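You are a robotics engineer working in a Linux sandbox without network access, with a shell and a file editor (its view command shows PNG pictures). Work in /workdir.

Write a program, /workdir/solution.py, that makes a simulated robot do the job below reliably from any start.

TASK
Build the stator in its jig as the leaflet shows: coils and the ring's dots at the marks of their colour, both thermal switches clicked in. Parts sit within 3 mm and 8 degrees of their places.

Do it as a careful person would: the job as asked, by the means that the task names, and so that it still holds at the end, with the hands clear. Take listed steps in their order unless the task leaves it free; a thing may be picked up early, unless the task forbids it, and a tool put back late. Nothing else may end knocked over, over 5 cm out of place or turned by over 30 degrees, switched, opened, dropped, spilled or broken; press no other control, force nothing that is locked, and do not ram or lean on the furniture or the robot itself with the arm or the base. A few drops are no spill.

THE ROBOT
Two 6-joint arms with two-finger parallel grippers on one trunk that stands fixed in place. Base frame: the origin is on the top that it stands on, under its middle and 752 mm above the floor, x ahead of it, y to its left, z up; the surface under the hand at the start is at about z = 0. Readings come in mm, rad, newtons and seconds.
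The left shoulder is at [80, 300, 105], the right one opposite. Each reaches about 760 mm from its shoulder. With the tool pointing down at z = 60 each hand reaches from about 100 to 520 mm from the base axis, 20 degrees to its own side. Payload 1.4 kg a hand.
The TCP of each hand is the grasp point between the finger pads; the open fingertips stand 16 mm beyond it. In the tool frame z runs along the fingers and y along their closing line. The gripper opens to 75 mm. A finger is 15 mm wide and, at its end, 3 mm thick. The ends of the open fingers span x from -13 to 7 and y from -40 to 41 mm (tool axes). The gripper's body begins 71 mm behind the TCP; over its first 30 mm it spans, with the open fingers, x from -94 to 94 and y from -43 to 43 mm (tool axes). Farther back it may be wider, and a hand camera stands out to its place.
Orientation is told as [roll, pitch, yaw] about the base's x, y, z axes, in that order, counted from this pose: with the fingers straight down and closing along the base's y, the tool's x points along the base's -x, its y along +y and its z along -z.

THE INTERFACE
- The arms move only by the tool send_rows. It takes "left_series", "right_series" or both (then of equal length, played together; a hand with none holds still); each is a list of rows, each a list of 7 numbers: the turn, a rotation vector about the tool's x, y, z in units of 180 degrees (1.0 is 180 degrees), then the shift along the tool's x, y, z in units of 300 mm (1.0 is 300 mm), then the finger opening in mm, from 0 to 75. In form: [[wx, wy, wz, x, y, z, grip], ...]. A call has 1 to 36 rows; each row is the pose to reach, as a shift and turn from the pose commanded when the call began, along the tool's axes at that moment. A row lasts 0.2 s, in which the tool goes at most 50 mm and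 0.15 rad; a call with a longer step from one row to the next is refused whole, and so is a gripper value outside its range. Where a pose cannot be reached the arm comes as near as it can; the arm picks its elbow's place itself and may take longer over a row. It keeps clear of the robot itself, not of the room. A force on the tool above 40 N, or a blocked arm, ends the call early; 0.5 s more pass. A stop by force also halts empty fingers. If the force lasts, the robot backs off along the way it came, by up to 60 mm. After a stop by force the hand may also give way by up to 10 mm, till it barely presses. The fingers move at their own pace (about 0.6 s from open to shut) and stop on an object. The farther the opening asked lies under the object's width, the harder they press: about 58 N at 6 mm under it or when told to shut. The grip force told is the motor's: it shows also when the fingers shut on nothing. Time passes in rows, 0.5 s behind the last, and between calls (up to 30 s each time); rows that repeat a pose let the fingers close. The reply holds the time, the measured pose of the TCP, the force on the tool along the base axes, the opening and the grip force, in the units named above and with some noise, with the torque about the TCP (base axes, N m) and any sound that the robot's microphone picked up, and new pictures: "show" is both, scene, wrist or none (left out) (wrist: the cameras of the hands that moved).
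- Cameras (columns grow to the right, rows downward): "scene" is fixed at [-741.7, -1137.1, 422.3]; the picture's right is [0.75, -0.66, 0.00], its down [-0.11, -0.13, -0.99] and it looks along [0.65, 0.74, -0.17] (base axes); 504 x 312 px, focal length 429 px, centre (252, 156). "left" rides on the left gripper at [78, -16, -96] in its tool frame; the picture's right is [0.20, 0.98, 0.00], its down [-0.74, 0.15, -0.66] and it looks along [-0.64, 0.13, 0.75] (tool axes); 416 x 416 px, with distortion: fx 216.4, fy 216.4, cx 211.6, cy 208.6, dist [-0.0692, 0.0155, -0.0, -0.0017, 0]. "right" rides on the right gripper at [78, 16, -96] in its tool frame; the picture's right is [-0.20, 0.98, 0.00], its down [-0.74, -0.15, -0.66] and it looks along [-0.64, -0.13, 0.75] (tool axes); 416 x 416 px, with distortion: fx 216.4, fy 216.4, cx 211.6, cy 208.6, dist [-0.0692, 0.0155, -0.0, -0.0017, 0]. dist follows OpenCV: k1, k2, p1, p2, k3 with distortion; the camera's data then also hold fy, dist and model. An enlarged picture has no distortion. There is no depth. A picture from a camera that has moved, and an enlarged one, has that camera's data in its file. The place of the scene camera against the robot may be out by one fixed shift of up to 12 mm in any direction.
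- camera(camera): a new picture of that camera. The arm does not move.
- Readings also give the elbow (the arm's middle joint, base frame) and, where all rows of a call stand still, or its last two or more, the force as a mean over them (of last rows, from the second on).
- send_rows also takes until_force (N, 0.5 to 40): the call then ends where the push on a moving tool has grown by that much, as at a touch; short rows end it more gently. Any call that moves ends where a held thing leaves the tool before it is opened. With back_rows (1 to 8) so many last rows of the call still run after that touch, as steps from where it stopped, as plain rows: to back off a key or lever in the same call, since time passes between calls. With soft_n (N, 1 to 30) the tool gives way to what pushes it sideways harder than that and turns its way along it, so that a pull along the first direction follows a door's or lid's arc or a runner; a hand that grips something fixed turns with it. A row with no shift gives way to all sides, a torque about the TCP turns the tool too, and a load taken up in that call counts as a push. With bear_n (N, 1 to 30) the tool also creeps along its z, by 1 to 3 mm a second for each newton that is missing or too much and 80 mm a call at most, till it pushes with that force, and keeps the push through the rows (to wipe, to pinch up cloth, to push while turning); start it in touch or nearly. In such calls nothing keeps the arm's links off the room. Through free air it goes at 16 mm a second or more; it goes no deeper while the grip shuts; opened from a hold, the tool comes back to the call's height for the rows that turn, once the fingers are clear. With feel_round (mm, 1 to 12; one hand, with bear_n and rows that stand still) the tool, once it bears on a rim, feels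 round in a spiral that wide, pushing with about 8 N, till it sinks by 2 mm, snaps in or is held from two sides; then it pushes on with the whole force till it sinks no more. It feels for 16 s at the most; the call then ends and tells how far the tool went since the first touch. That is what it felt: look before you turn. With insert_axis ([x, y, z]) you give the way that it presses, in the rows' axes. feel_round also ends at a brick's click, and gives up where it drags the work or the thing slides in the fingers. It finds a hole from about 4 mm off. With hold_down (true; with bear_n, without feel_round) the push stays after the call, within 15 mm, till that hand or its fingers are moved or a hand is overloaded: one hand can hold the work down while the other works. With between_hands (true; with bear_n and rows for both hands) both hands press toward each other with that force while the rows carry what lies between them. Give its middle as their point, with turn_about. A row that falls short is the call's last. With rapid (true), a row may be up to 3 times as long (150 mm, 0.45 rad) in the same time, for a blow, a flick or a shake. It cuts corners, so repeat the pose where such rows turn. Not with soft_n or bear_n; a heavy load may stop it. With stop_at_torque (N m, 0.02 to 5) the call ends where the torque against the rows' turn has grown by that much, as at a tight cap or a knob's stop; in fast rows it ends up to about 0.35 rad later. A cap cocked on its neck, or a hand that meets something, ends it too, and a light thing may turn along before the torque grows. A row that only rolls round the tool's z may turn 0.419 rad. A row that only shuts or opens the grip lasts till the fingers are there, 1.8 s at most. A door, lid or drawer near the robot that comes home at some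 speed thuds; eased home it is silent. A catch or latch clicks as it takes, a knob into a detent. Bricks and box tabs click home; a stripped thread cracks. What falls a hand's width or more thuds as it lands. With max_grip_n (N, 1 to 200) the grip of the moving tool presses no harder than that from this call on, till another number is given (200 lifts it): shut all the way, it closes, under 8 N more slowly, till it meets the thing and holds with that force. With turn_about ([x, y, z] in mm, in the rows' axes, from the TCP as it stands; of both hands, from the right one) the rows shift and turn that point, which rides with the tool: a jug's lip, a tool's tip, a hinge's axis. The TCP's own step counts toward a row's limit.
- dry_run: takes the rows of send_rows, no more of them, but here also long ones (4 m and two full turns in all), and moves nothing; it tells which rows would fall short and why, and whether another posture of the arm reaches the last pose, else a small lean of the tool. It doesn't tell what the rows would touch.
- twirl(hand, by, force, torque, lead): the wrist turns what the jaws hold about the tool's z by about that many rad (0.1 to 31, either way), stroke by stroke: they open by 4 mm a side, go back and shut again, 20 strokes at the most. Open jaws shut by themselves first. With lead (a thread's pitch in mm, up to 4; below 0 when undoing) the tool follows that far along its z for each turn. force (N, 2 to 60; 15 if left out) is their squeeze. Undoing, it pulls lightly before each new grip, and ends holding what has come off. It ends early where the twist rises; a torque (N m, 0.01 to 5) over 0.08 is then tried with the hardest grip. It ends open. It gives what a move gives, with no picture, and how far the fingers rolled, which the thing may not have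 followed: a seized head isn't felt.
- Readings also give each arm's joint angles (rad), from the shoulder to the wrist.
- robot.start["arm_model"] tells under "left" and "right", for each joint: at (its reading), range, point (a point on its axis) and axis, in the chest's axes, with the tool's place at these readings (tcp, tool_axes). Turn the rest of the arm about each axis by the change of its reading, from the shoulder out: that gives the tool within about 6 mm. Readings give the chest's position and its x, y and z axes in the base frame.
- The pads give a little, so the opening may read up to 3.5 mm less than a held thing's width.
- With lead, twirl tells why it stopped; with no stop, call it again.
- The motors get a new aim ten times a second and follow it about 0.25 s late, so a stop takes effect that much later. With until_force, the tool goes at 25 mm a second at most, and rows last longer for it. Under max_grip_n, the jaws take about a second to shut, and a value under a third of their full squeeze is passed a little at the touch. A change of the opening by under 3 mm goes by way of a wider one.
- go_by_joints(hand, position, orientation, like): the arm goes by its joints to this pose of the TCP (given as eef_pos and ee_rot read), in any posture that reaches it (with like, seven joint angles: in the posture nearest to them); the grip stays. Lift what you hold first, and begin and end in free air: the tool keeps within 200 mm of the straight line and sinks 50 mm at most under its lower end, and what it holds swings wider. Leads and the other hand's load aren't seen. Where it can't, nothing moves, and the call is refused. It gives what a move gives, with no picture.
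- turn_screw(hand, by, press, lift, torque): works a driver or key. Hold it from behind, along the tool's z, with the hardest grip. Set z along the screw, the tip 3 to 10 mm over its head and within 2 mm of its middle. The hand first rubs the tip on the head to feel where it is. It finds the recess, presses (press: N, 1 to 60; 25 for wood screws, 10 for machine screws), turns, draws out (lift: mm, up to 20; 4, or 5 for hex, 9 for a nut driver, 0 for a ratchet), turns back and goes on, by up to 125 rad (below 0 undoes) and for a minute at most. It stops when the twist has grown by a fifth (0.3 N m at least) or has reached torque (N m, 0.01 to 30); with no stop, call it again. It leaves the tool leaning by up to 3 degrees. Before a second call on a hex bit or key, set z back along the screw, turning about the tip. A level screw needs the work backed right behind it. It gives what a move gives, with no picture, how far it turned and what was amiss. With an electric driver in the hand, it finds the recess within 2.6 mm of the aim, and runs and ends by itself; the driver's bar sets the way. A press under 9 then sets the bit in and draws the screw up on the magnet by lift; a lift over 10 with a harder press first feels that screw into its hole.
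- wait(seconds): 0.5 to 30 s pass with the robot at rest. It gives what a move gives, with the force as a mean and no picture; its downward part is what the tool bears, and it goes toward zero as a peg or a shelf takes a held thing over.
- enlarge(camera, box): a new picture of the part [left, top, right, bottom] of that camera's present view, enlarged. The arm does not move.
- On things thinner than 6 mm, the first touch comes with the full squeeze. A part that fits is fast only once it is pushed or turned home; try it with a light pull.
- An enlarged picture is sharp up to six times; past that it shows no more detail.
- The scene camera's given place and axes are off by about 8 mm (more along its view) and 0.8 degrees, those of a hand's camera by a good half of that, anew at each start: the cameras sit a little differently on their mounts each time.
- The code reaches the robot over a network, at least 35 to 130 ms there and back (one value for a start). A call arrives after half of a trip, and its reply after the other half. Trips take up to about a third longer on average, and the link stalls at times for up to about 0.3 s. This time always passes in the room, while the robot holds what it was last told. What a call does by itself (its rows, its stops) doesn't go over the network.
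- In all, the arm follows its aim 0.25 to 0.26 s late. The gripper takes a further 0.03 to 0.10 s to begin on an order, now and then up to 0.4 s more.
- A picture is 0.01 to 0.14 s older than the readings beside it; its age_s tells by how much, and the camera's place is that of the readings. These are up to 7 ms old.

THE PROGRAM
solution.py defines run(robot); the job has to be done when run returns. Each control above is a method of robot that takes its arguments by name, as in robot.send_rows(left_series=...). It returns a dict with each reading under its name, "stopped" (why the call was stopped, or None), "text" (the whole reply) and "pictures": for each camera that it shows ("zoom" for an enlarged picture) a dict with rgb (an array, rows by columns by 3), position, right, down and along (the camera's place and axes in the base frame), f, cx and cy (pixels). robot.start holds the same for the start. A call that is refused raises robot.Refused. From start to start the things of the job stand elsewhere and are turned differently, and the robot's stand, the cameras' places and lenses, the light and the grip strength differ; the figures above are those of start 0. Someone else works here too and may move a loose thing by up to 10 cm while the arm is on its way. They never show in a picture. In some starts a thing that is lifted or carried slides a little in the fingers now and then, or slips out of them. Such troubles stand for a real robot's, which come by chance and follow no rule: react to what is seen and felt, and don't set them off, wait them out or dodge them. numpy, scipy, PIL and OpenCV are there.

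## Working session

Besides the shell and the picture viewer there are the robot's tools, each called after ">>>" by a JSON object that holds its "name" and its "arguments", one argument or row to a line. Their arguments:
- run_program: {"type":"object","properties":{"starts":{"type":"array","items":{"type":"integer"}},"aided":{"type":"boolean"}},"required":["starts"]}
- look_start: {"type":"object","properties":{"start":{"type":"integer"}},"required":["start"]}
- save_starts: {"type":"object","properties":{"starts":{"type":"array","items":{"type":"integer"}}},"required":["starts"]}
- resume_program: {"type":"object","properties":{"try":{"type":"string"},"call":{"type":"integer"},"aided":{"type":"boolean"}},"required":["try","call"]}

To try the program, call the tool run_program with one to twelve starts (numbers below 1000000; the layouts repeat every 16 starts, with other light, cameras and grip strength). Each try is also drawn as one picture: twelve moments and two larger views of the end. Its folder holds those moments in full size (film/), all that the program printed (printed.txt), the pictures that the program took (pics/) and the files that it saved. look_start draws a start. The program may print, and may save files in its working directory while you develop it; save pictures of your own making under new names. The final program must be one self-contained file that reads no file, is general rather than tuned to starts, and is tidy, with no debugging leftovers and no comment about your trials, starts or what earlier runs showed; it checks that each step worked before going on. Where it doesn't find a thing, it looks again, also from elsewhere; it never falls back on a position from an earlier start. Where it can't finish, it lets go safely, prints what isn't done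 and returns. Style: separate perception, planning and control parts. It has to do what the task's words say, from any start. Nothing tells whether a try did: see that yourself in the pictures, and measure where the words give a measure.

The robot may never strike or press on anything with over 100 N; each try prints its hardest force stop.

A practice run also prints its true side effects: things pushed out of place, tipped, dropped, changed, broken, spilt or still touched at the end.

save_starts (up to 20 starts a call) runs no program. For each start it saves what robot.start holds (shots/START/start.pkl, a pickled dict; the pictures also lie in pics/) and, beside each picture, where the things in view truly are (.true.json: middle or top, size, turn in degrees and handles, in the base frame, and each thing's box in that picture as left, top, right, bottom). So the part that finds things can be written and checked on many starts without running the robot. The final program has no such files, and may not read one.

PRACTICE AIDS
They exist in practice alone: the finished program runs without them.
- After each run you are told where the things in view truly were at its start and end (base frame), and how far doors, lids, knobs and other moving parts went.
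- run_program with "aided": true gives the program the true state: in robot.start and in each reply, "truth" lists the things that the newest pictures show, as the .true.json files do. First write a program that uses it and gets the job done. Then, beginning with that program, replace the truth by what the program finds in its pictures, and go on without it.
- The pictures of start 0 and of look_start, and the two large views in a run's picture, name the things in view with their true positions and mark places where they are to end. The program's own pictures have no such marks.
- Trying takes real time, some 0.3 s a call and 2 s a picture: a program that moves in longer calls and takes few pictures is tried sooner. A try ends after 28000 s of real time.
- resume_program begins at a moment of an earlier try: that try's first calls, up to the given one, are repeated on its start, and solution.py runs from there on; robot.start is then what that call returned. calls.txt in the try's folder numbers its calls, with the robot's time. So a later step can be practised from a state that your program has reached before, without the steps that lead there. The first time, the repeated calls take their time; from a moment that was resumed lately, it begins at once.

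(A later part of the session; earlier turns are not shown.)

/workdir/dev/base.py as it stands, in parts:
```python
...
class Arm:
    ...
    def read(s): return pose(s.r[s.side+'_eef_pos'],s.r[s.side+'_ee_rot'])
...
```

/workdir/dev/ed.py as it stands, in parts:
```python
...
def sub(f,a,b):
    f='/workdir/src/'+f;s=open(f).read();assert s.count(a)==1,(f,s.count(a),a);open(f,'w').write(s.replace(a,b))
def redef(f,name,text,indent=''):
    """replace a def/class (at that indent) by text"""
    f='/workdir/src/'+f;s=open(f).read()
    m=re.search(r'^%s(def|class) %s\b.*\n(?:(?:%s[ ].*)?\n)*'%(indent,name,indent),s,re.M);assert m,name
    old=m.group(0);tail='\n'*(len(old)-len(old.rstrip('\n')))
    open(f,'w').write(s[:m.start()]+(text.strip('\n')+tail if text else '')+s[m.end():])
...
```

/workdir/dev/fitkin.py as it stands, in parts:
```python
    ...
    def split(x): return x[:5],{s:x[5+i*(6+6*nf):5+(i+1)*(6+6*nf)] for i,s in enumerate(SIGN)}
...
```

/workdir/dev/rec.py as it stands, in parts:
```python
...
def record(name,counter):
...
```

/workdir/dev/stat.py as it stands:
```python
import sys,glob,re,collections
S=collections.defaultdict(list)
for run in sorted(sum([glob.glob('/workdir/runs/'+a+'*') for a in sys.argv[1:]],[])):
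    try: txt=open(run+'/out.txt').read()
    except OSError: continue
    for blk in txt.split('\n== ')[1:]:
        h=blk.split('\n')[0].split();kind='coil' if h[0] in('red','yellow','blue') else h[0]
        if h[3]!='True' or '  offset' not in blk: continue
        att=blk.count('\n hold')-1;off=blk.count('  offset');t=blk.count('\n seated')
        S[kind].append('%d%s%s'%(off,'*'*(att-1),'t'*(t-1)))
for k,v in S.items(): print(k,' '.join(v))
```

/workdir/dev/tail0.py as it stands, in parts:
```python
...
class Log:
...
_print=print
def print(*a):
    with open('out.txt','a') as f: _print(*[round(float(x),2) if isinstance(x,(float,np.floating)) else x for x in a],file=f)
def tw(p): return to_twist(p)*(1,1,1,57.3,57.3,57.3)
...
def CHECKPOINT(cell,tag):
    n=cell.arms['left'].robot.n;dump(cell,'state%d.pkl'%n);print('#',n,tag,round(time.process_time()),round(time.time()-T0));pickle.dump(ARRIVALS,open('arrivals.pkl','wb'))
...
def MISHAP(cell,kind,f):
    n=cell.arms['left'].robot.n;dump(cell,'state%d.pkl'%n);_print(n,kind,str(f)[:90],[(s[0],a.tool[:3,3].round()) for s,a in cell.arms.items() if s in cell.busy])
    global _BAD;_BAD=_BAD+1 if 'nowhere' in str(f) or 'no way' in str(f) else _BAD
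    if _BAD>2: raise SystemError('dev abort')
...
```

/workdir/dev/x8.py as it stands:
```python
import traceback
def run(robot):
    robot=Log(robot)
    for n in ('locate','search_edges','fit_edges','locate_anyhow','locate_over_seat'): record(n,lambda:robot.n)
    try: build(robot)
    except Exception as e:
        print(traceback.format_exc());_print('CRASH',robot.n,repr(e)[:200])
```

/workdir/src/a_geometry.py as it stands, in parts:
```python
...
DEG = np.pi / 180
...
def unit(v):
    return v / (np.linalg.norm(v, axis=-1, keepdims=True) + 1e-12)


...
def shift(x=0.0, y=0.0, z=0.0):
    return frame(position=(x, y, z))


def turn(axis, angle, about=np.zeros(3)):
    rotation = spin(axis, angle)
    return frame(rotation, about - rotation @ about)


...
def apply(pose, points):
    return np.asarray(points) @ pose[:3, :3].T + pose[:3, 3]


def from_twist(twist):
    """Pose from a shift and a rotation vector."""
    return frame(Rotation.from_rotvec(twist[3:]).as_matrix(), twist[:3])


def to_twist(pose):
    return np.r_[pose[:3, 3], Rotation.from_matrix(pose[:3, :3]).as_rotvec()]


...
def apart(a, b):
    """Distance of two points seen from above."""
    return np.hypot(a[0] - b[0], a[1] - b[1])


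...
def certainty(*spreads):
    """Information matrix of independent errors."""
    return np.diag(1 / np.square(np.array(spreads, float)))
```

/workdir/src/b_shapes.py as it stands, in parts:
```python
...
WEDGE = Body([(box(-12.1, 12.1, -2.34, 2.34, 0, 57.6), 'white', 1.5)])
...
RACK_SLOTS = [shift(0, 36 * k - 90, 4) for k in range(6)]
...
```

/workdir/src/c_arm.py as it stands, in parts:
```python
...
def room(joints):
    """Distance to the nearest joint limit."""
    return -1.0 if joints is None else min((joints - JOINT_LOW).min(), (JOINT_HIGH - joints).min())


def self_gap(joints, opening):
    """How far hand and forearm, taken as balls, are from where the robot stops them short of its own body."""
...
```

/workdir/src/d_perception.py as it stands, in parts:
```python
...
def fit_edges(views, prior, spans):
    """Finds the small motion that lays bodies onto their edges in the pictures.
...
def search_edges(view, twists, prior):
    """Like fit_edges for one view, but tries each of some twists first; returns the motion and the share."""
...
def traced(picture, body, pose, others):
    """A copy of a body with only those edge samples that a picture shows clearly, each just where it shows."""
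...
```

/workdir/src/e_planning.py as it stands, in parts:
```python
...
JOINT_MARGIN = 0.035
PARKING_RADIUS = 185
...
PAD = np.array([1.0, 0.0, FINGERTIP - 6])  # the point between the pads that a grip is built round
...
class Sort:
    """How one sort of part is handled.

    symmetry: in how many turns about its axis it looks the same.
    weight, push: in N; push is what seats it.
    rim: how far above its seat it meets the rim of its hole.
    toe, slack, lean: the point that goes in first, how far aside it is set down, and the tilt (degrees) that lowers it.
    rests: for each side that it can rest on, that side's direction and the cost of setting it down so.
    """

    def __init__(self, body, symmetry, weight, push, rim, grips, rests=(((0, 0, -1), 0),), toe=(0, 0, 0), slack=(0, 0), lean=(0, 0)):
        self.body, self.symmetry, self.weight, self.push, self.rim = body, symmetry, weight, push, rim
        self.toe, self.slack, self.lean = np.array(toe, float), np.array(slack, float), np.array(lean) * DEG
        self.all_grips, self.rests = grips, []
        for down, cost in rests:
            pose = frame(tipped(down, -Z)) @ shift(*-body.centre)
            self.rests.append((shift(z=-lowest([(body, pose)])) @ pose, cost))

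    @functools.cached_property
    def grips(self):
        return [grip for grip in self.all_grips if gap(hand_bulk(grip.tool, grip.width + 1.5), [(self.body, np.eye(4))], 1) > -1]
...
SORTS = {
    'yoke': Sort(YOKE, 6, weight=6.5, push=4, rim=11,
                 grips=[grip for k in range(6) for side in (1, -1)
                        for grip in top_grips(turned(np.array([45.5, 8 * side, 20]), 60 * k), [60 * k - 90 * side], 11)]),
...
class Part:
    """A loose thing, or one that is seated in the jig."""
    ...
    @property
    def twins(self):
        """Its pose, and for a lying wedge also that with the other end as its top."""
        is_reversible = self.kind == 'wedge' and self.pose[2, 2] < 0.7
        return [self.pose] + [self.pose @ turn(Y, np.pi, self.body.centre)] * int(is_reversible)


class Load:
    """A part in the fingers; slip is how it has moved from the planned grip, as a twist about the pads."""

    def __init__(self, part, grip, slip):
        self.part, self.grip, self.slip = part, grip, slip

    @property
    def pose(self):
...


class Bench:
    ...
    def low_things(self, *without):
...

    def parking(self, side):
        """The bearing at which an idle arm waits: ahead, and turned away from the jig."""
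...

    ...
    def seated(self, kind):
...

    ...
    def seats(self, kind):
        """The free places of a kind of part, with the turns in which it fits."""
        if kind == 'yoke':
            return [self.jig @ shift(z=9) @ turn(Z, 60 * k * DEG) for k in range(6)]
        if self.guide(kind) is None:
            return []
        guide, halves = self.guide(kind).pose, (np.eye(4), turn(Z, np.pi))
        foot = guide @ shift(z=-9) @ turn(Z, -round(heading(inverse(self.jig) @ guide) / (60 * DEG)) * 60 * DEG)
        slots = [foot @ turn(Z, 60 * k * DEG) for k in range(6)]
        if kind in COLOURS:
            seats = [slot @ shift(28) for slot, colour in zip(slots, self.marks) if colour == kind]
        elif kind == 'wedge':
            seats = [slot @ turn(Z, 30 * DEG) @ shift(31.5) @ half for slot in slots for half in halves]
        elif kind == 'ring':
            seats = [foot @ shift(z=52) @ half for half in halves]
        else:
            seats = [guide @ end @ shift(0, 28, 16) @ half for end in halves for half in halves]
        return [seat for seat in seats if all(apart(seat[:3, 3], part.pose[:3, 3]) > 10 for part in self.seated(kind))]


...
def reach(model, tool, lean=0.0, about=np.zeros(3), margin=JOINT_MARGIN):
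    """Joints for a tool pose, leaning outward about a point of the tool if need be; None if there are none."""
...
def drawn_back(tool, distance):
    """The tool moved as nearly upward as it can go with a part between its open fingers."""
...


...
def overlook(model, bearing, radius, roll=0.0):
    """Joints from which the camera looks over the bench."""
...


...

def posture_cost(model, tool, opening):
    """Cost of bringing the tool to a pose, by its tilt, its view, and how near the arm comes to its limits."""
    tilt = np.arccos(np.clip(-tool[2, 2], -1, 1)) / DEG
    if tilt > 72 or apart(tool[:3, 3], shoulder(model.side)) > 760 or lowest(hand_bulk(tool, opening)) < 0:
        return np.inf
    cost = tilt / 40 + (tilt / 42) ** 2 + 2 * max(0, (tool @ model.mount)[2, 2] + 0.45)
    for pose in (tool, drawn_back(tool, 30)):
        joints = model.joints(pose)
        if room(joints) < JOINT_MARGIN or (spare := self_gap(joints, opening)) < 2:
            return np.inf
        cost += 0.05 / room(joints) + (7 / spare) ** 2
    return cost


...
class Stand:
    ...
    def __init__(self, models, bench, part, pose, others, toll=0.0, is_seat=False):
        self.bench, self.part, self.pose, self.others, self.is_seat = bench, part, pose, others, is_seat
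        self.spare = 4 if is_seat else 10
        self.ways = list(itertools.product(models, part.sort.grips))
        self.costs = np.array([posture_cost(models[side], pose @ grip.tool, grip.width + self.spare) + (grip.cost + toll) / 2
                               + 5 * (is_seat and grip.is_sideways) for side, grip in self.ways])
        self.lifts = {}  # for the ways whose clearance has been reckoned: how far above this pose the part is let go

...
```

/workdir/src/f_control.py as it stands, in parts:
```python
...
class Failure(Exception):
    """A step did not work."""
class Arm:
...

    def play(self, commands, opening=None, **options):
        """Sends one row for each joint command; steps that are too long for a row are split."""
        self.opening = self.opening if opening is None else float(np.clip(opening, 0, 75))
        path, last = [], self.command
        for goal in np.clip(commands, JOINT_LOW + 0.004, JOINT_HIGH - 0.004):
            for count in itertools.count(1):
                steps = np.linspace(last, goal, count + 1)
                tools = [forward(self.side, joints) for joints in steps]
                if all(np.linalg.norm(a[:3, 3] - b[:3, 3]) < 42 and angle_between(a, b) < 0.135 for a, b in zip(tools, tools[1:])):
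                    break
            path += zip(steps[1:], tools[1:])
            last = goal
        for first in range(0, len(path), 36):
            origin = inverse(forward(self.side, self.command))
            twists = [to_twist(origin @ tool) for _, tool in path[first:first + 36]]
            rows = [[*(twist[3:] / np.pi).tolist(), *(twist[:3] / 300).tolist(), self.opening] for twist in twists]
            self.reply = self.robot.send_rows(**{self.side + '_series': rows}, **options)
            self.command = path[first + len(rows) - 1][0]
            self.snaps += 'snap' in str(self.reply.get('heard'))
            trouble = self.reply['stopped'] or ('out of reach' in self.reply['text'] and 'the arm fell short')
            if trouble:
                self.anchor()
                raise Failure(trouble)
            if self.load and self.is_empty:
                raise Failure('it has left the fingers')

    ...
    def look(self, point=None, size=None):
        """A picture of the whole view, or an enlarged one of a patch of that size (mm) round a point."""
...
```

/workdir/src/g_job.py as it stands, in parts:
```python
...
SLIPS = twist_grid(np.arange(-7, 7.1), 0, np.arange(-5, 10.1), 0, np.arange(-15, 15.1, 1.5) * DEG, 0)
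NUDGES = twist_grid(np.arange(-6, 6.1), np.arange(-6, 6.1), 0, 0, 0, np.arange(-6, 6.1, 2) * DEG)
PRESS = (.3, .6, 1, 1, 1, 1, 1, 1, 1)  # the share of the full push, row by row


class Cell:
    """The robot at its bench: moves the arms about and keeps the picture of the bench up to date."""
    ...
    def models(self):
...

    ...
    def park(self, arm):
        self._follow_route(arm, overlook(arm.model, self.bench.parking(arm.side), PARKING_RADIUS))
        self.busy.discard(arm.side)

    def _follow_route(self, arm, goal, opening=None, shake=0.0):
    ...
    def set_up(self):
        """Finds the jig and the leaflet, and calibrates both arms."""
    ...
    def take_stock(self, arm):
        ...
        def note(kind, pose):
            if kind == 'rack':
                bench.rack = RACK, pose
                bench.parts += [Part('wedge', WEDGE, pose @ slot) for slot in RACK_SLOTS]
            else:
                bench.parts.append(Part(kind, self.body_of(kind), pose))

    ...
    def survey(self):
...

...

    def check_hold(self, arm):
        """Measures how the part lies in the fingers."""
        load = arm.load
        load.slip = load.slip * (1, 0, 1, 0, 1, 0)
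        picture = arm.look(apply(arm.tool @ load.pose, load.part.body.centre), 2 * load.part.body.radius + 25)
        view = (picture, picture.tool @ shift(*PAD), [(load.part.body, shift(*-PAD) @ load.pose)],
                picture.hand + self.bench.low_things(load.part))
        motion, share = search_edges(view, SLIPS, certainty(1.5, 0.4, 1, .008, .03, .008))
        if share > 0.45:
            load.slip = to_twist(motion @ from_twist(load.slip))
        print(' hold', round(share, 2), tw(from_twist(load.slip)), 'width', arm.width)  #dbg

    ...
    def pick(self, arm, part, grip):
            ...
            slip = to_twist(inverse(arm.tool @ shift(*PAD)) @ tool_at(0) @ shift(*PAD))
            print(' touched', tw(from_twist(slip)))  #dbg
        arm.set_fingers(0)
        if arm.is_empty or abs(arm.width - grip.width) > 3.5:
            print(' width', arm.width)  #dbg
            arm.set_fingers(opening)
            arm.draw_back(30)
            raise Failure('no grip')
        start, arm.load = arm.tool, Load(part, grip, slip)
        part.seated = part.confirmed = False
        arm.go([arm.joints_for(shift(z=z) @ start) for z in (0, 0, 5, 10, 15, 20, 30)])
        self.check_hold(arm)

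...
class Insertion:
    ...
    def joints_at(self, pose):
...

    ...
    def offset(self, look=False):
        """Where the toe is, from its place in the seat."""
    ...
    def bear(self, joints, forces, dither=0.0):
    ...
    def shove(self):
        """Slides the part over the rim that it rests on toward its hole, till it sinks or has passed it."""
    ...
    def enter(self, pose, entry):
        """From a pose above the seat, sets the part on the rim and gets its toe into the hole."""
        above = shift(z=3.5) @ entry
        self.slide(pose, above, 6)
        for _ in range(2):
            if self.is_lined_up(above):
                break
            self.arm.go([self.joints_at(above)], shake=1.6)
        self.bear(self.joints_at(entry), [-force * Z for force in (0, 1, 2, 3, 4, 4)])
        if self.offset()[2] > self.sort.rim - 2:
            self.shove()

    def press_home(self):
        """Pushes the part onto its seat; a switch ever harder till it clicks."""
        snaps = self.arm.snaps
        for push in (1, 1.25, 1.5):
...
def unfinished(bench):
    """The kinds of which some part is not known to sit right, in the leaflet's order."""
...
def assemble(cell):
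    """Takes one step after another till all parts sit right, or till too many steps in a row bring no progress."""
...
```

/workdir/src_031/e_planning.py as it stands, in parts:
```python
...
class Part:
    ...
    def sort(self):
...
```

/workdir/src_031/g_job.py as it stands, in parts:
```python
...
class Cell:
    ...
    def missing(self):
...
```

```bash
cd /workdir && cat > dev/do.py <<'EOF'
exec(open('/workdir/dev/ed.py').read())
sub('e_planning.py',"""        self.part, self.grip, self.slip = part, grip, slip
""","""        self.part, self.grip, self.slip = part, grip, slip
        self.trace = part.body  # its edges, as they showed when it was gripped
""")
redef('g_job.py','check_hold','''
    def hold_view(self, arm):
        """A view of the part in the fingers, with the pads as its origin."""
        load = arm.load
        picture = arm.look(apply(arm.tool @ load.pose, load.part.body.centre), 2 * load.part.body.radius + 25)
        return (picture, picture.tool @ shift(*PAD), [(load.trace, shift(*-PAD) @ load.pose)],
                picture.hand + self.bench.low_things(load.part))

    def note_hold(self, arm):
        """Measures how a part that has just been gripped lies in the fingers, and keeps its looks for later checks."""
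        load, view = arm.load, self.hold_view(arm)
        picture, _, _, others = view
        motion, _, share = fit_edges([view], certainty(1, 0.4, 1, .008, .006, .008), (2, 1.2, 0.8, 0.6))
        if share > 0.45:
            load.slip = to_twist(motion @ from_twist(load.slip))
            load.trace = traced(picture, load.part.body, picture.tool @ load.pose, others)
        print(' note', round(share, 2), tw(motion), tw(from_twist(load.slip)), len(load.trace.points), 'width', arm.width)  #dbg

    def check_hold(self, arm):
        """Looks whether the part has moved in the fingers, and by how much."""
        view = self.hold_view(arm)
        still, _, still_share = fit_edges([view], certainty(.05, .15, .05, .003, .001, .003), (0.8, 0.6))
        moved, share = search_edges(view, SLIPS, certainty(1.5, 0.4, 1, .008, .02, .008))
        motion = moved if share > max(0.45, still_share + 0.12) else still
        arm.load.slip = to_twist(motion @ from_twist(arm.load.slip))
        print(' hold', round(still_share, 2), round(share, 2), 'SLID' if motion is moved else '', tw(moved), tw(from_twist(arm.load.slip)), 'width', arm.width)  #dbg
''','    ')
sub('g_job.py',"""        start, arm.load = arm.tool, Load(part, grip, slip)
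        part.seated = part.confirmed = False
""","""        start, arm.load = arm.tool, Load(part, grip, slip * (1, 0, 1, 0, 1, 0))  # the pads have squared it up
        part.seated = part.confirmed = False
        self.note_hold(arm)
""")
sub('e_planning.py','def posture_cost(model, tool, opening):','def posture_cost(model, tool, opening, lean=10 * DEG):')
sub('e_planning.py','''    """Cost of bringing the tool to a pose, by its tilt, its view, and how near the arm comes to its limits."""
''','''    """Cost of bringing the tool to a pose, by its tilt, its view, and how near the arm comes to its limits.

    lean: how far the tool may lean on its way there.
    """
''')
sub('e_planning.py',"""    for pose in (tool, drawn_back(tool, 30)):
        joints = model.joints(pose)
        if room""","""    for pose, allowed in ((tool, 0), (drawn_back(tool, 30), lean)):
        joints = reach(model, pose, allowed, PAD)
        if room""")
sub('e_planning.py',"if room(joints) < JOINT_MARGIN or (spare := self_gap(joints, opening)) < 2:","if joints is None or (spare := self_gap(joints, opening)) < 2:")
sub('e_planning.py',"""        self.costs = np.array([posture_cost(models[side], pose @ grip.tool, grip.width + self.spare) + (grip.cost + toll) / 2
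                               + 5 * (is_seat and grip.is_sideways) for side, grip in self.ways])""",
"""        self.costs = np.array([posture_cost(models[side], pose @ grip.tool, grip.width + self.spare, 0 if is_seat else 10 * DEG)
                               + (grip.cost + toll) / 2 + 5 * (is_seat and grip.is_sideways) for side, grip in self.ways])""")
sub('e_planning.py',"""    rests: for each side that it can rest on, that side's direction and the cost of setting it down so.
    \"\"\"

    def __init__(self, body, symmetry, weight, push, rim, grips, rests=(((0, 0, -1), 0),), toe=(0, 0, 0), slack=(0, 0), lean=(0, 0)):
        self.body, self.symmetry, self.weight, self.push, self.rim = body, symmetry, weight, push, rim
""","""    snug: the force (N) with which it is then drawn into the corner at its toe.
    rests: for each side that it can rest on, that side's direction and the cost of setting it down so.
    \"\"\"

    def __init__(self, body, symmetry, weight, push, rim, grips, rests=(((0, 0, -1), 0),),
                 toe=(0, 0, 0), slack=(0, 0), lean=(0, 0), snug=0):
        self.body, self.symmetry, self.weight, self.push, self.rim, self.snug = body, symmetry, weight, push, rim, snug
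""")
sub('e_planning.py',"weight=6.5, push=4, rim=11,\n","weight=6.5, push=4, rim=11, toe=(40, 0, 0), slack=(-4, 0), lean=(2.5, 0), snug=6,\n")
redef('e_planning.py','twins','''
    def twins(self):
        """Its pose, and that of a like part which would look the same but go into the jig the other way."""
        if self.kind == 'yoke':
            return [self.pose, self.pose @ turn(Z, 60 * DEG)]
        if self.kind == 'wedge' and self.pose[2, 2] < 0.7:
            return [self.pose, self.pose @ turn(Y, np.pi, self.body.centre)]
        return [self.pose]
''','    ')
sub('e_planning.py',"return [self.jig @ shift(z=9) @ turn(Z, 60 * k * DEG) for k in range(6)]","return [self.jig @ shift(z=9) @ turn(Z, 120 * k * DEG) for k in range(3)]  # the toe between two blocks")
sub('g_job.py',"""        if self.offset()[2] > self.sort.rim - 2:
            self.shove()
""","""        if self.offset()[2] > self.sort.rim - 2:
            self.shove()
        if self.sort.snug:
            pull = -self.sort.snug * unit(np.r_[self.sort.slack, 0])
            self.bear(self.joints_at(entry), [share * pull - force * Z for share, force in SNUG], 0.7)
""")
sub('g_job.py',"""# the share of the full push, row by row
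""","""# the share of the full push, row by row
SNUG = [(.2, 4), (.4, 4), (.6, 4), (.8, 4), *[(1, 4)] * 5, (.7, 5), (.5, 6), *[(.3, 7)] * 4]  # the share of the pull, and the push
""")
sub('g_job.py',"""                bench.parts += [Part('wedge', WEDGE, pose @ slot) for slot in RACK_SLOTS]
            else:
""","""                bench.parts += [Part('wedge', WEDGE, pose @ slot) for slot in RACK_SLOTS]
            elif all(apart(pose[:3, 3], part.pose[:3, 3]) > 15 for part in bench.parts):
""")
EOF
python3 dev/do.py && ./mk.sh dev/x8.py && timeout 500 python3 dev/plan.py "[10,14,4]"
```

```text
10 yoke l0.6[0,0] | red l1.0[0,0] l1.7[0,0] | yellow l1.6[0,0] l2.0[10,10] | blue l0.7[0,0] l>10.5[40,40](10s) l0.8[0,0] | wedge r1.3[0,0](5s) r2.3[10,10](4s) r2.3[10,10] r2.6[10,10] r2.7[10,10] r2.9[20,20]
14 yoke r0.5[0,0] | red r1.3[0,0] r2.9[20,20] | yellow r1.2[10,10] | blue r1.1[0,0] r1.8[10,10] | wedge r4.9[30,30] r5.0[30,30] r7.3[40,40](4s) r13.8[45,45 L20](11s) r15.0[50,50 L20](10s) r17.0[58,58 L20](10s) | ring r0.8[0,0] | switch r1.0[0,0] r1.6[0,0]
4 yoke l0.4[0,0] | red l0.9[0,0] r1.4[10,10] | yellow l0.8[0,0] l1.4[10,10] | blue l>7.4[20,20](4s) r1.5[0,0] l>12.9[55,55](12s) l1.3[10,10] | wedge r1.9[10,10](4s) r2.1[10,10] r2.2[10,10] r2.9[20,20] r3.0[20,20] r3.1[20,20] | ring r0.6[0,0] | switch r0.7[0,0] r1.2[0,0]
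```

```bash
cd /workdir && cat > dev/do.py <<'EOF'
exec(open('/workdir/dev/ed.py').read())
redef('g_job.py','build','''
def withdraw(cell):
    """Sets down whatever the fingers hold and takes both arms away from the work."""
    for step in [functools.partial(free_hands, cell)] + [functools.partial(cell.park, arm) for arm in cell.arms_in_turn]:
        for _ in range(3):
            try:
                step()
                break
            except Failure as failure:
                print(f'withdrawing: {failure}')


def run(robot):
    cell = Cell(robot)
    try:
        cell.set_up()
        cell.survey()
        CHECKPOINT(cell, 'survey ' + str(cell.bench.missing()))  #dbg
        assemble(cell)
        for part in cell.bench.seated('ring') + cell.bench.seated('switch'):  # a last look, after all pressing
            part.confirmed = False
        assemble(cell)
    except Failure as failure:
        print(f'giving up: {failure}')
        MISHAP(cell, 'END', failure)  #dbg
    withdraw(cell)
    left_over = unfinished(cell.bench)
    print('not done: ' + ', '.join(left_over) if left_over else 'the stator is built')
''')
sub('g_job.py',"""        self._follow_route(arm, overlook(arm.model, self.bench.parking(arm.side), PARKING_RADIUS))
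        self.busy.discard(arm.side)
""","""        if arm.side in self.busy:
            self._follow_route(arm, overlook(arm.model, self.bench.parking(arm.side), PARKING_RADIUS))
            self.busy.remove(arm.side)
""")
sub('f_control.py',"""            self.reply = self.robot.send_rows(**{self.side + '_series': rows}, **options)
""","""            try:
                self.reply = self.robot.send_rows(**{self.side + '_series': rows})
            except self.robot.Refused as refusal:
                raise Failure(refusal) from None
""")
sub('f_control.py',"def play(self, commands, opening=None, **options):","def play(self, commands, opening=None):")
EOF
grep -n "\.play(" src/*.py | head; python3 dev/do.py; cat > dev/x8.py <<'EOF'
import traceback
build=run
def run(robot):
    robot=Log(robot)
    for n in ('locate','search_edges','fit_edges','locate_anyhow','locate_over_seat'): record(n,lambda:robot.n)
    try: build(robot)
    except Exception as e:
        print(traceback.format_exc());_print('CRASH',robot.n,repr(e)[:200])
    _print(open('out.txt').read().strip().split('\n')[-1][:100])
EOF
./mk.sh dev/x8.py
```

```text
src/f_control.py:107:        self.play(commands + (self.shaken(waypoints[-1], shake) if shake else commands[-1:]), opening)
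src/f_control.py:128:        self.play(commands + self.shaken(joints, 1.2, 6))
src/f_control.py:132:        self.play([self.holding(joints) + self.pushing(joints, point, force) + SHAKE * dither * (-1) ** (k // 2) * (k < len(forces) - 1)
src/f_control.py:142:        self.play([self.command] * 5, opening)
src/g_job.py:373:        arm.play([arm.joints] * 2)
```

>>> {"name": "run_program", "arguments": {
  "starts": [14,10,1,9]
}}

```text
start 14: the program ran to its end; ended at 1375 s after 616 calls; force stops 0; side effects: ss wedge is still touched; picture: runs/040_start14/film.png
truly, at the start (base frame, mm): stator yoke middle [341.0, -19.0, 14.0], turned -39.0 degrees; red coil middle [306.0, -192.0, 32.0], turned 160.0 degrees; slot wedge middle [587.0, -233.0, 33.0], turned 45.0 degrees; slot wedge middle [612.0, -259.0, 33.0], turned 45.0 degrees; blue coil middle [148.0, -121.0, 32.0], turned -46.0 degrees; slot wedge middle [638.0, -284.0, 33.0], turned 45.0 degrees; red coil middle [313.0, 148.0, 32.0], turned 155.0 degrees; slot wedge middle [663.0, -310.0, 33.0], turned 45.0 degrees; yellow coil middle [271.0, -132.0, 32.0], turned 117.0 degrees; slot wedge middle [689.0, -335.0, 33.0], turned 45.0 degrees; blue coil middle [58.0, -137.0, 32.0], turned 22.0 degrees; slot wedge middle [714.0, -361.0, 33.0], turned 45.0 degrees; link ring middle [425.0, -351.0, 12.0], turned -83.0 degrees; thermal switch middle [475.0, -440.0, 12.0], turned -148.0 degrees; thermal switch middle [389.0, -488.0, 12.0], turned 26.0 degrees; wire spool middle [424.0, 382.0, 50.0], turned -80.0 degrees
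truly, at the end (base frame, mm): stator yoke middle [418.0, -162.0, 31.0], turned -44.0 degrees; red coil middle [442.0, -185.0, 40.0], turned -45.0 degrees; slot wedge middle [395.0, -184.0, 37.0], turned 45.0 degrees; yellow coil middle [386.0, -171.0, 40.0], turned -164.0 degrees; slot wedge middle [386.0, -155.0, 37.0], turned -15.0 degrees; blue coil middle [409.0, -194.0, 40.0], turned -104.0 degrees; red coil middle [394.0, -140.0, 40.0], turned 136.0 degrees; yellow coil middle [448.0, -154.0, 40.0], turned 16.0 degrees; slot wedge middle [447.0, -170.0, 37.0], turned 165.0 degrees; blue coil middle [426.0, -131.0, 40.0], turned 76.0 degrees; slot wedge middle [175.0, -411.0, 135.0], turned 46.0 degrees; link ring middle [425.0, -351.0, 12.0], turned -83.0 degrees; thermal switch middle [475.0, -440.0, 12.0], turned -148.0 degrees; thermal switch middle [389.0, -488.0, 12.0], turned 26.0 degrees; wire spool middle [304.0, 460.0, 50.0], turned -25.0 degrees; leaflet middle [589.0, 81.0, 133.0], turned -46.0 degrees
615 wedge it does not go in [('r', array([ 414., -186.,  124.]))]
615 yoke no room to put it down [('r', array([ 414., -186.,  124.]))]
615 yoke no room to put it down [('r', array([ 414., -186.,  124.]))]
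615 yoke no room to put it down [('r', array([ 414., -186.,  124.]))]
615 yoke no room to put it down [('r', array([ 414., -186.,  124.]))]
615 yoke no room to put it down [('r', array([ 414., -186.,  124.]))]
615 yoke no room to put it down [('r', array([ 414., -186.,  124.]))]
615 yoke no room to put it down [('r', array([ 414., -186.,  124.]))]
615 yoke no room to put it down [('r', array([ 414., -186.,  124.]))]
615 yoke no room to put it down [('r', array([ 414., -186.,  124.]))]
615 yoke no room to put it down [('r', array([ 414., -186.,  124.]))]
615 yoke no room to put it down [('r', array([ 414., -186.,  124.]))]
615 yoke no room to put it down [('r', array([ 414., -186.,  124.]))]
615 END a yoke could not be found, reached or fitted [('r', array([ 414., -186.,  124.]))]
not done: yoke, wedge, ring, switch

start 10: the program ran to its end; ended at 1773 s after 770 calls; force stops 0; side effects: none; picture: runs/040_start10/film.png
truly, at the start (base frame, mm): stator yoke middle [501.0, 339.0, 14.0], turned 88.0 degrees; red coil middle [282.0, 189.0, 32.0], turned -13.0 degrees; slot wedge middle [400.0, -130.0, 33.0], turned 0.0 degrees; yellow coil middle [504.0, 443.0, 32.0], turned -62.0 degrees; slot wedge middle [400.0, -166.0, 33.0], turned 0.0 degrees; blue coil middle [220.0, 411.0, 32.0], turned 115.0 degrees; slot wedge middle [400.0, -202.0, 33.0], turned 0.0 degrees; red coil middle [374.0, 340.0, 32.0], turned 16.0 degrees; slot wedge middle [400.0, -238.0, 33.0], turned 0.0 degrees; yellow coil middle [299.0, 266.0, 32.0], turned -123.0 degrees; slot wedge middle [400.0, -274.0, 33.0], turned 0.0 degrees; blue coil middle [140.0, 362.0, 32.0], turned -62.0 degrees; slot wedge middle [400.0, -310.0, 33.0], turned 0.0 degrees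; thermal switch middle [307.0, -240.0, 12.0], turned -33.0 degrees; leaflet middle [573.0, 6.0, 133.0], turned -89.0 degrees; wire spool middle [700.0, -420.0, 50.0], turned -82.0 degrees
truly, at the end (base frame, mm): stator yoke middle [330.0, 40.0, 31.0], turned 30.0 degrees; red coil middle [330.0, 8.0, 40.0], turned -90.0 degrees; slot wedge middle [314.0, 12.0, 37.0], turned 60.0 degrees; yellow coil middle [358.0, 24.0, 40.0], turned -29.0 degrees; slot wedge middle [299.0, 40.0, 37.0], turned 0.0 degrees; blue coil middle [302.0, 24.0, 40.0], turned -150.0 degrees; red coil middle [330.0, 73.0, 40.0], turned 90.0 degrees; yellow coil middle [302.0, 56.0, 40.0], turned 150.0 degrees; blue coil middle [358.0, 56.0, 40.0], turned 30.0 degrees; slot wedge middle [346.0, 12.0, 37.0], turned -59.0 degrees; link ring middle [329.0, 41.0, 72.0], turned -89.0 degrees; thermal switch middle [301.0, 41.0, 88.0], turned 91.0 degrees
132 red it has left the fingers [('l', array([371., 339.,  97.]))]
506 wedge it does not go in [('r', array([309.,   4., 142.]))]
the stator is built

start 1: the program ran to its end; ended at 1500 s after 670 calls; force stops 0; side effects: none; picture: runs/040_start1/film.png
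truly, at the start (base frame, mm): stator yoke middle [359.0, 100.0, 14.0], turned -94.0 degrees; red coil middle [187.0, 61.0, 32.0], turned -174.0 degrees; slot wedge middle [350.0, -230.0, 33.0], turned 0.0 degrees; yellow coil middle [392.0, 276.0, 32.0], turned 98.0 degrees; slot wedge middle [350.0, -266.0, 33.0], turned 0.0 degrees; blue coil middle [45.0, 168.0, 32.0], turned 168.0 degrees; slot wedge middle [350.0, -302.0, 33.0], turned 0.0 degrees; red coil middle [314.0, 274.0, 32.0], turned -132.0 degrees; slot wedge middle [350.0, -338.0, 33.0], turned 0.0 degrees; yellow coil middle [132.0, 60.0, 32.0], turned -36.0 degrees; slot wedge middle [350.0, -374.0, 33.0], turned 0.0 degrees; blue coil middle [173.0, 317.0, 32.0], turned 104.0 degrees; slot wedge middle [350.0, -410.0, 33.0], turned 0.0 degrees; link ring middle [224.0, -257.0, 12.0], turned 13.0 degrees; thermal switch middle [257.0, -335.0, 12.0], turned 112.0 degrees; leaflet middle [577.0, -100.0, 133.0], turned -98.0 degrees
truly, at the end (base frame, mm): stator yoke middle [280.0, -60.0, 31.0], turned -150.0 degrees; red coil middle [279.0, -92.0, 40.0], turned -90.0 degrees; slot wedge middle [296.0, -88.0, 37.0], turned -61.0 degrees; yellow coil middle [308.0, -76.0, 40.0], turned -30.0 degrees; slot wedge middle [296.0, -32.0, 37.0], turned 60.0 degrees; blue coil middle [252.0, -76.0, 40.0], turned -150.0 degrees; slot wedge middle [263.0, -32.0, 37.0], turned 120.0 degrees; red coil middle [279.0, -27.0, 40.0], turned 90.0 degrees; slot wedge middle [311.0, -60.0, 37.0], turned 0.0 degrees; yellow coil middle [251.0, -43.0, 40.0], turned 150.0 degrees; slot wedge middle [264.0, -88.0, 37.0], turned 60.0 degrees; blue coil middle [308.0, -43.0, 40.0], turned 30.0 degrees; slot wedge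 middle [247.0, -60.0, 37.0], turned 180.0 degrees; link ring middle [280.0, -59.0, 72.0], turned 90.0 degrees; thermal switch middle [252.0, -59.0, 88.0], turned -89.0 degrees; leaflet middle [577.0, -100.0, 133.0], turned -98.0 degrees
the stator is built

start 9: the program ran to its end; ended at 631 s after 334 calls; force stops 0; side effects: none; picture: runs/040_start9/film.png
truly, at the start (base frame, mm): stator yoke middle [388.0, 147.0, 14.0], turned 74.0 degrees; red coil middle [187.0, -7.0, 32.0], turned 101.0 degrees; slot wedge middle [400.0, -230.0, 33.0], turned 0.0 degrees; yellow coil middle [470.0, 337.0, 32.0], turned 160.0 degrees; slot wedge middle [400.0, -266.0, 33.0], turned 0.0 degrees; blue coil middle [267.0, 129.0, 32.0], turned -10.0 degrees; slot wedge middle [400.0, -302.0, 33.0], turned 0.0 degrees; red coil middle [301.0, 266.0, 32.0], turned 99.0 degrees; slot wedge middle [400.0, -338.0, 33.0], turned 0.0 degrees; yellow coil middle [188.0, 174.0, 32.0], turned 172.0 degrees; slot wedge middle [400.0, -374.0, 33.0], turned 0.0 degrees; blue coil middle [304.0, 326.0, 32.0], turned 118.0 degrees; slot wedge middle [400.0, -410.0, 33.0], turned 0.0 degrees; link ring middle [179.0, -270.0, 12.0], turned 17.0 degrees; thermal switch middle [292.0, -428.0, 12.0], turned 34.0 degrees; thermal switch middle [257.0, -486.0, 12.0], turned 142.0 degrees
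truly, at the end (base frame, mm): stator yoke middle [379.0, 11.0, 29.0], turned 34.0 degrees; red coil middle [187.0, -7.0, 32.0], turned 101.0 degrees; slot wedge middle [400.0, -230.0, 33.0], turned 0.0 degrees; yellow coil middle [470.0, 337.0, 32.0], turned 160.0 degrees; slot wedge middle [400.0, -266.0, 33.0], turned 0.0 degrees; blue coil middle [267.0, 129.0, 32.0], turned -10.0 degrees; slot wedge middle [400.0, -302.0, 33.0], turned 0.0 degrees; red coil middle [301.0, 266.0, 32.0], turned 99.0 degrees; slot wedge middle [400.0, -338.0, 33.0], turned 0.0 degrees; yellow coil middle [188.0, 174.0, 32.0], turned 172.0 degrees; slot wedge middle [400.0, -374.0, 33.0], turned 0.0 degrees; blue coil middle [304.0, 326.0, 32.0], turned 118.0 degrees; slot wedge middle [400.0, -410.0, 33.0], turned 0.0 degrees; link ring middle [179.0, -270.0, 12.0], turned 17.0 degrees; thermal switch middle [292.0, -428.0, 12.0], turned 34.0 degrees; thermal switch middle [257.0, -486.0, 12.0], turned 142.0 degrees
109 yoke stopped in row 8 (left hand): the held thing left the tool; the commanded pose is now the  [('l', array([360.,  45., 141.]))]
127 yoke stopped in row 13 (left hand): the held thing left the tool; the commanded pose is now the [('l', array([328., -32., 129.]))]
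196 yoke it is nowhere to be seen [('r', array([ 467., -415.,  151.]))]
265 yoke it is nowhere to be seen [('l', array([472., 415., 146.]))]
334 yoke it is nowhere to be seen [('r', array([ 469., -413.,  152.]))]
CRASH 334 SystemError('dev abort')
SystemError: dev abort
```

```bash
cd /workdir; grep -v 'world' runs/040_start9/out.txt | sed -n '/^== yoke/,$p' | cut -c1-170 | head -60; python3 dev/stat.py 040; grep -h "^ hold\|^ note" runs/040_start1/out.txt | cut -c1-140 | head -50
```

```text
== yoke left 0.76 True 0 [392.45 144.48  13.53] [ 0. -0. -1.] 11 97
 inspect 0.76 [-0.99  0.31  0.4   0.12 -0.03  0.05]
 inspect 0.78 [ 0.26  0.78 -0.04 -0.02  0.03  0.17]
 inspect 0.81 [-0.18  0.5  -0.01 -0.    0.07 -0.01]
 at grip [ 1.02  0.51 -0.73  0.17 -0.07 -0.05]
 note 0.83 [ 0.11 -0.    0.25  0.11  0.02  0.04] [ 1.13 -0.   -0.48  0.11 -0.05  0.04] 325 width 11.1
 hold 0.96 0.96  [ 0.01 -0.02  0.04 -0.06 -0.05  0.04] [ 1.14 -0.01 -0.48  0.04 -0.07  0.09] width 11.1
TEXT 108 ['stopped in row 8 (left hand): the held thing left the tool; the commanded pose is now the measured one'] ['stopped in row 8 (left hand)']
yoke: stopped in row 8 (left hand): the held thing left the tool; the commanded pose is now the measured one
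 examine yoke [381.48 168.7   15.  ] 0.55 (array([374.87, 167.9 ,  14.66]), array([ 0.01, -0.  ,  1.  ]), np.float64(68.17087112029711)) 115
== yoke left 0.76 True 0 [374.87 167.9   14.66] [-0.01  0.   -1.  ] 11 115
 inspect 0.76 [ 0.55  0.27 -0.59 -0.38  0.28  0.53]
 inspect 0.76 [ 0.24  0.46 -0.1  -0.06  0.01  0.12]
 inspect 0.8 [-0.73 -1.15 -0.12  0.04  0.06 -0.17]
 at grip [ 0.56 -0.16  0.08  0.05 -0.01  0.2 ]
 note 0.84 [ 0.21  0.03  0.25 -0.15 -0.05  0.1 ] [ 0.78  0.04  0.33 -0.15 -0.06  0.1 ] 328 width 10.5
 hold 0.97 0.97  [-0.02 -0.    0.03 -0.   -0.04 -0.02] [ 0.77  0.04  0.33 -0.16 -0.08  0.08] width 10.5
TEXT 126 ['stopped in row 13 (left hand): the held thing left the tool; the commanded pose is now the measured one'] ['stopped in row 13 (left hand)']
yoke: stopped in row 13 (left hand): the held thing left the tool; the commanded pose is now the measured one
 examine yoke [332.73 -62.03  31.  ] 0.05 (array([333.2 , -62.23,  31.07]), array([-0.01, -0.  ,  1.  ]), np.float64(-150.48367340556294)) 133
yoke: it is nowhere to be seen
 examine yoke [332.73 -62.03  31.  ] 0.13 (array([332.39, -62.02,  38.32]), array([ 0., -0.,  1.]), np.float64(89.51591442152075)) 202
yoke: it is nowhere to be seen
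 examine yoke [332.73 -62.03  31.  ] 0.02 (array([333.48, -62.17,  33.81]), array([0.  , 0.01, 1.  ]), np.float64(-149.9175933180523)) 271
yoke: it is nowhere to be seen
Traceback (most recent call last):
  File "solution.py", line 2243, in assemble
    cell.search(kind)
    ~~~~~~~~~~~^^^^^^
  File "solution.py", line 1882, in search
    raise Failure('it is nowhere to be seen')
<run_path>.Failure: it is nowhere to be seen

During handling of the above exception, another exception occurred:

Traceback (most recent call last):
  File "solution.py", line 2377, in run
    try: build(robot)
         ~~~~~^^^^^^^
  File "solution.py", line 2273, in run
    assemble(cell)
    ~~~~~~~~^^^^^^
  File "solution.py", line 2248, in assemble
    MISHAP(cell, kind, failure)  #dbg
    ~~~~~~^^^^^^^^^^^^^^^^^^^^^
  File "solution.py", line 2370, in MISHAP
    if _BAD>2: raise SystemError('dev abort')
               ^^^^^^^^^^^^^^^^^^^^^^^^^^^^^^
SystemError: dev abort

yoke 6 5 26*
coil 11 10 11 9 14 8 6 10 6 11 9 13 12 8 6 6 12 6
wedge 10 10 8 9 10 8 8 8 79**** 8 9t 8 8 8 8 21 24* 7 112***
ring 7 5
switch 13tt 9ttttttttt 11tt 7ttttt
 note 0.8 [ 1.48  0.04  0.15 -0.01 -0.15  0.18] [ 0.84  0.04  0.38 -0.01 -0.02  0.18] 316 width 10.7
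 hold 0.94 0.95  [-0.06 -0.07  0.17 -0.01 -0.12 -0.09] [ 0.81 -0.    0.39 -0.08 -0.05  0.09] width 10.7
 hold 0.97 0.96  [ 0.   -0.02  0.06 -0.04 -0.07 -0.07] [ 0.81 -0.    0.4  -0.12 -0.08  0.04] width 10.7
 note 0.78 [-0.17 -0.12 -0.61  0.39  0.07  0.08] [ 0.55 -0.12 -0.82  0.39  0.03  0.08] 242 width 11.5
 hold 0.94 0.94  [ 0.02  0.    0.01 -0.02 -0.02 -0.  ] [ 0.56 -0.12 -0.82  0.37  0.03  0.08] width 11.5
 hold 0.8 0.8  [ 0.16  0.   -0.18  0.08 -0.19  0.16] [ 0.57 -0.14 -0.81  0.36  0.03  0.11] width 11.5
 note 0.73 [ 0.69  0.2  -0.63 -0.4  -0.28 -0.33] [-0.82  0.21 -0.14 -0.4  -0.09 -0.34] 245 width 11.5
 hold 0.88 0.88  [-0.04 -0.01  0.06  0.01 -0.04 -0.02] [-0.83  0.2  -0.13 -0.39 -0.11 -0.34] width 11.5
 hold 0.66 0.67  [-0.   -0.03  0.05  0.15 -0.06  0.31] [-0.83  0.18 -0.11 -0.31 -0.1  -0.24] width 11.5
 note 0.79 [ 0.77 -0.03 -0.75 -1.38 -0.45  0.18] [ 0.73 -0.    0.3  -1.38 -0.67  0.18] 255 width 11.5
 hold 0.97 0.98  [-0.03  0.    0.05  0.02 -0.09 -0.03] [ 0.72 -0.01  0.3  -1.36 -0.71  0.16] width 11.5
 hold 0.94 0.94  [ 0.11 -0.03 -0.16  0.11 -0.14 -0.07] [ 0.72 -0.01  0.3  -1.24 -0.72  0.09] width 11.5
 note 0.74 [ 0.63 -0.13 -1.12  0.52  0.75  0.16] [-1.34 -0.15  0.94  0.52  0.43  0.15] 239 width 11.6
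 hold 0.87 0.88  [-0.   -0.    0.04  0.   -0.04  0.03] [-1.33 -0.15  0.94  0.52  0.41  0.17] width 11.6
 hold 0.72 0.73  [ 0.09  0.01  0.12  0.   -1.01  0.11] [-1.34 -0.13  0.94  0.46  0.41  0.34] width 11.6
 note 0.76 [-0.55  0.14 -0.4  -0.28 -0.    0.08] [-1.02  0.14 -0.34 -0.28 -0.14  0.08] 248 width 11.3
 hold 0.9 0.91  [ 0.08 -0.01 -0.11 -0.01 -0.25 -0.03] [-1.04  0.15 -0.34 -0.25 -0.16  0.06] width 11.3
 hold 0.6 0.8 SLID [-0.3   0.06  2.18  0.43  0.16 -0.18] [-1.34  0.21  1.84  0.18 -0.   -0.13] width 11.2
 note 0.72 [-1.59  0.7   1.59  0.84  0.2   0.89] [-0.7   0.71  1.81  0.84  0.31  0.89] 114 width 17.1
 hold 0.97 0.97  [-0.05  0.01  0.09 -0.03 -0.07 -0.06] [-0.69  0.71  1.82  0.83  0.29  0.88] width 17.1
 hold 0.85 0.88  [ 0.18 -0.09 -0.24 -0.01 -0.17 -0.14] [-0.7   0.67  1.81  0.8   0.27  0.84] width 17.1
 note 0.87 [ 0.44 -0.14 -0.48 -0.44 -0.04 -0.08] [ 0.3  -0.15 -1.09 -0.44  0.34 -0.08] 273 width 11.6
 hold 0.9 0.9  [ 0.01  0.    0.   -0.   -0.08  0.03] [ 0.29 -0.14 -1.09 -0.45  0.31 -0.06] width 11.6
 hold 0.92 0.91  [-0.04  0.01  0.05  0.02  0.    0.04] [ 0.3  -0.12 -1.09 -0.43  0.3  -0.03] width 11.6
 note 0.95 [ 0.2  -0.23 -0.64 -0.43  0.06 -0.06] [ 0.73 -0.21  1.56 -0.43  0.78 -0.06] 95 width 3.3
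 hold 0.96 0.98  [-0.03  0.02  0.05  0.1   0.31 -0.07] [ 0.72 -0.21  1.55 -0.28  0.78 -0.12] width 3.3
 hold 0.9 0.98  [ 0.09  0.16  0.21  0.6  -1.16 -0.31] [ 0.76 -0.12  1.57 -0.03  0.78 -0.24] width 3.3
 note 0.92 [ 0.35 -0.17 -0.67 -0.02  0.04 -0.06] [ 0.01 -0.17  1.   -0.02  0.51 -0.06] 93 width 3.4
 hold 0.98 0.98  [-0.04 -0.02  0.06 -0.03  0.08 -0.02] [ 0.   -0.18  1.   -0.03  0.51 -0.08] width 3.4
 hold 0.94 0.98  [-0.97 -0.12  1.2   0.31 -0.87 -0.72] [-0.   -0.15  1.   -0.02  0.51 -0.22] width 3.4
 note 0.95 [-0.01 -0.18 -0.7  -0.36 -0.04  0.09] [-0.23 -0.17  0.76 -0.36  0.22  0.09] 94 width 3.3
 hold 0.99 0.99  [-0.06  0.01 -0.1   0.22 -0.44  0.03] [-0.24 -0.18  0.76 -0.3   0.22  0.18] width 3.3
 hold 1.0 1.0  [-0.01  0.   -0.03  0.02 -0.15  0.09] [-0.24 -0.17  0.76 -0.32  0.21  0.27] width 3.3
 note 0.96 [ 0.23 -0.17 -0.81 -0.47 -0.09 -0.18] [-0.41 -0.16  0.9  -0.47  0.24 -0.18] 95 width 3.6
 hold 0.99 1.0  [ 0.15  0.07 -0.29  0.22 -0.1  -0.01] [-0.42 -0.15  0.9  -0.31  0.24 -0.21] width 3.6
 hold 0.86 0.99 SLID [-1.27 -0.25  2.    0.16  0.02 -0.72] [-1.69 -0.39  2.9  -0.15  0.27 -0.93] width 3.6
 note 0.89 [ 0.87  0.1   1.93 -0.35 -0.04 -0.19] [ 1.86  0.1   3.47 -0.35  0.2  -0.19] 62 width 3.6
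 hold 0.94 0.98  [-0.53 -0.15  1.51 -0.05  0.83  0.09] [ 1.86  0.12  3.48 -0.21  0.19 -0.14] width 3.6
 hold 0.95 0.99  [-0.92 -0.3   1.84  0.15 -0.68 -0.45] [ 1.87  0.08  3.49 -0.15  0.19 -0.21] width 3.6
 note 0.95 [ 0.04 -0.24 -0.28 -0.16  0.08 -0.  ] [ 0.64 -0.23  1.04 -0.16  0.67 -0.  ] 91 width 3.4
 hold 1.0 1.0  [ 0.39  0.14 -0.69  0.12 -0.21 -0.06] [ 0.65 -0.22  1.04 -0.16  0.68 -0.1 ] width 3.4
 hold 0.91 0.96  [-0.36 -0.02  1.18 -0.31  0.76 -0.09] [ 0.67 -0.13  1.05 -0.12  0.68 -0.2 ] width 3.4
 note 0.83 [ 0.93 -0.11 -0.86  0.37  0.11  0.84] [ 0.05 -0.13  0.31  0.37 -0.21  0.84] 202 width 22.1
 hold 0.97 0.97  [ 0.03 -0.01 -0.01 -0.02  0.01  0.  ] [ 0.06 -0.14  0.31  0.35 -0.21  0.84] width 22.1
 hold 0.89 0.9  [ 0.06  0.02 -0.08  0.03  0.05 -0.02] [ 0.07 -0.14  0.31  0.37 -0.2   0.81] width 22.1
 note 0.87 [ 1.3  -0.28 -1.12 -0.68 -0.66  0.11] [ 0.57 -0.29 -1.16 -0.68 -1.34  0.11] 94 width 7.1
 hold 0.66 0.83 SLID [ 0.74  0.1  -1.11  1.62 -2.14  0.34] [ 1.35 -0.15 -2.26  0.94 -3.48  0.42] width 7.1
 hold 0.56 0.62  [ 0.69  0.26 -1.16  0.04  0.59  0.14] [ 1.32 -0.13 -2.29  0.98 -3.46  0.46] width 7.3
 note 0.79 [ 0.43 -0.54 -1.91 -2.27  0.42 -0.29] [ 0.98 -0.54 -1.99 -2.27  1.   -0.3 ] 93 width 7.2
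 hold 0.47 0.64 SLID [ 1.28  0.35 -2.45  2.19 -2.88  0.3 ] [ 2.36 -0.11 -4.41 -0.07 -1.88 -0.04] width 7.2
```

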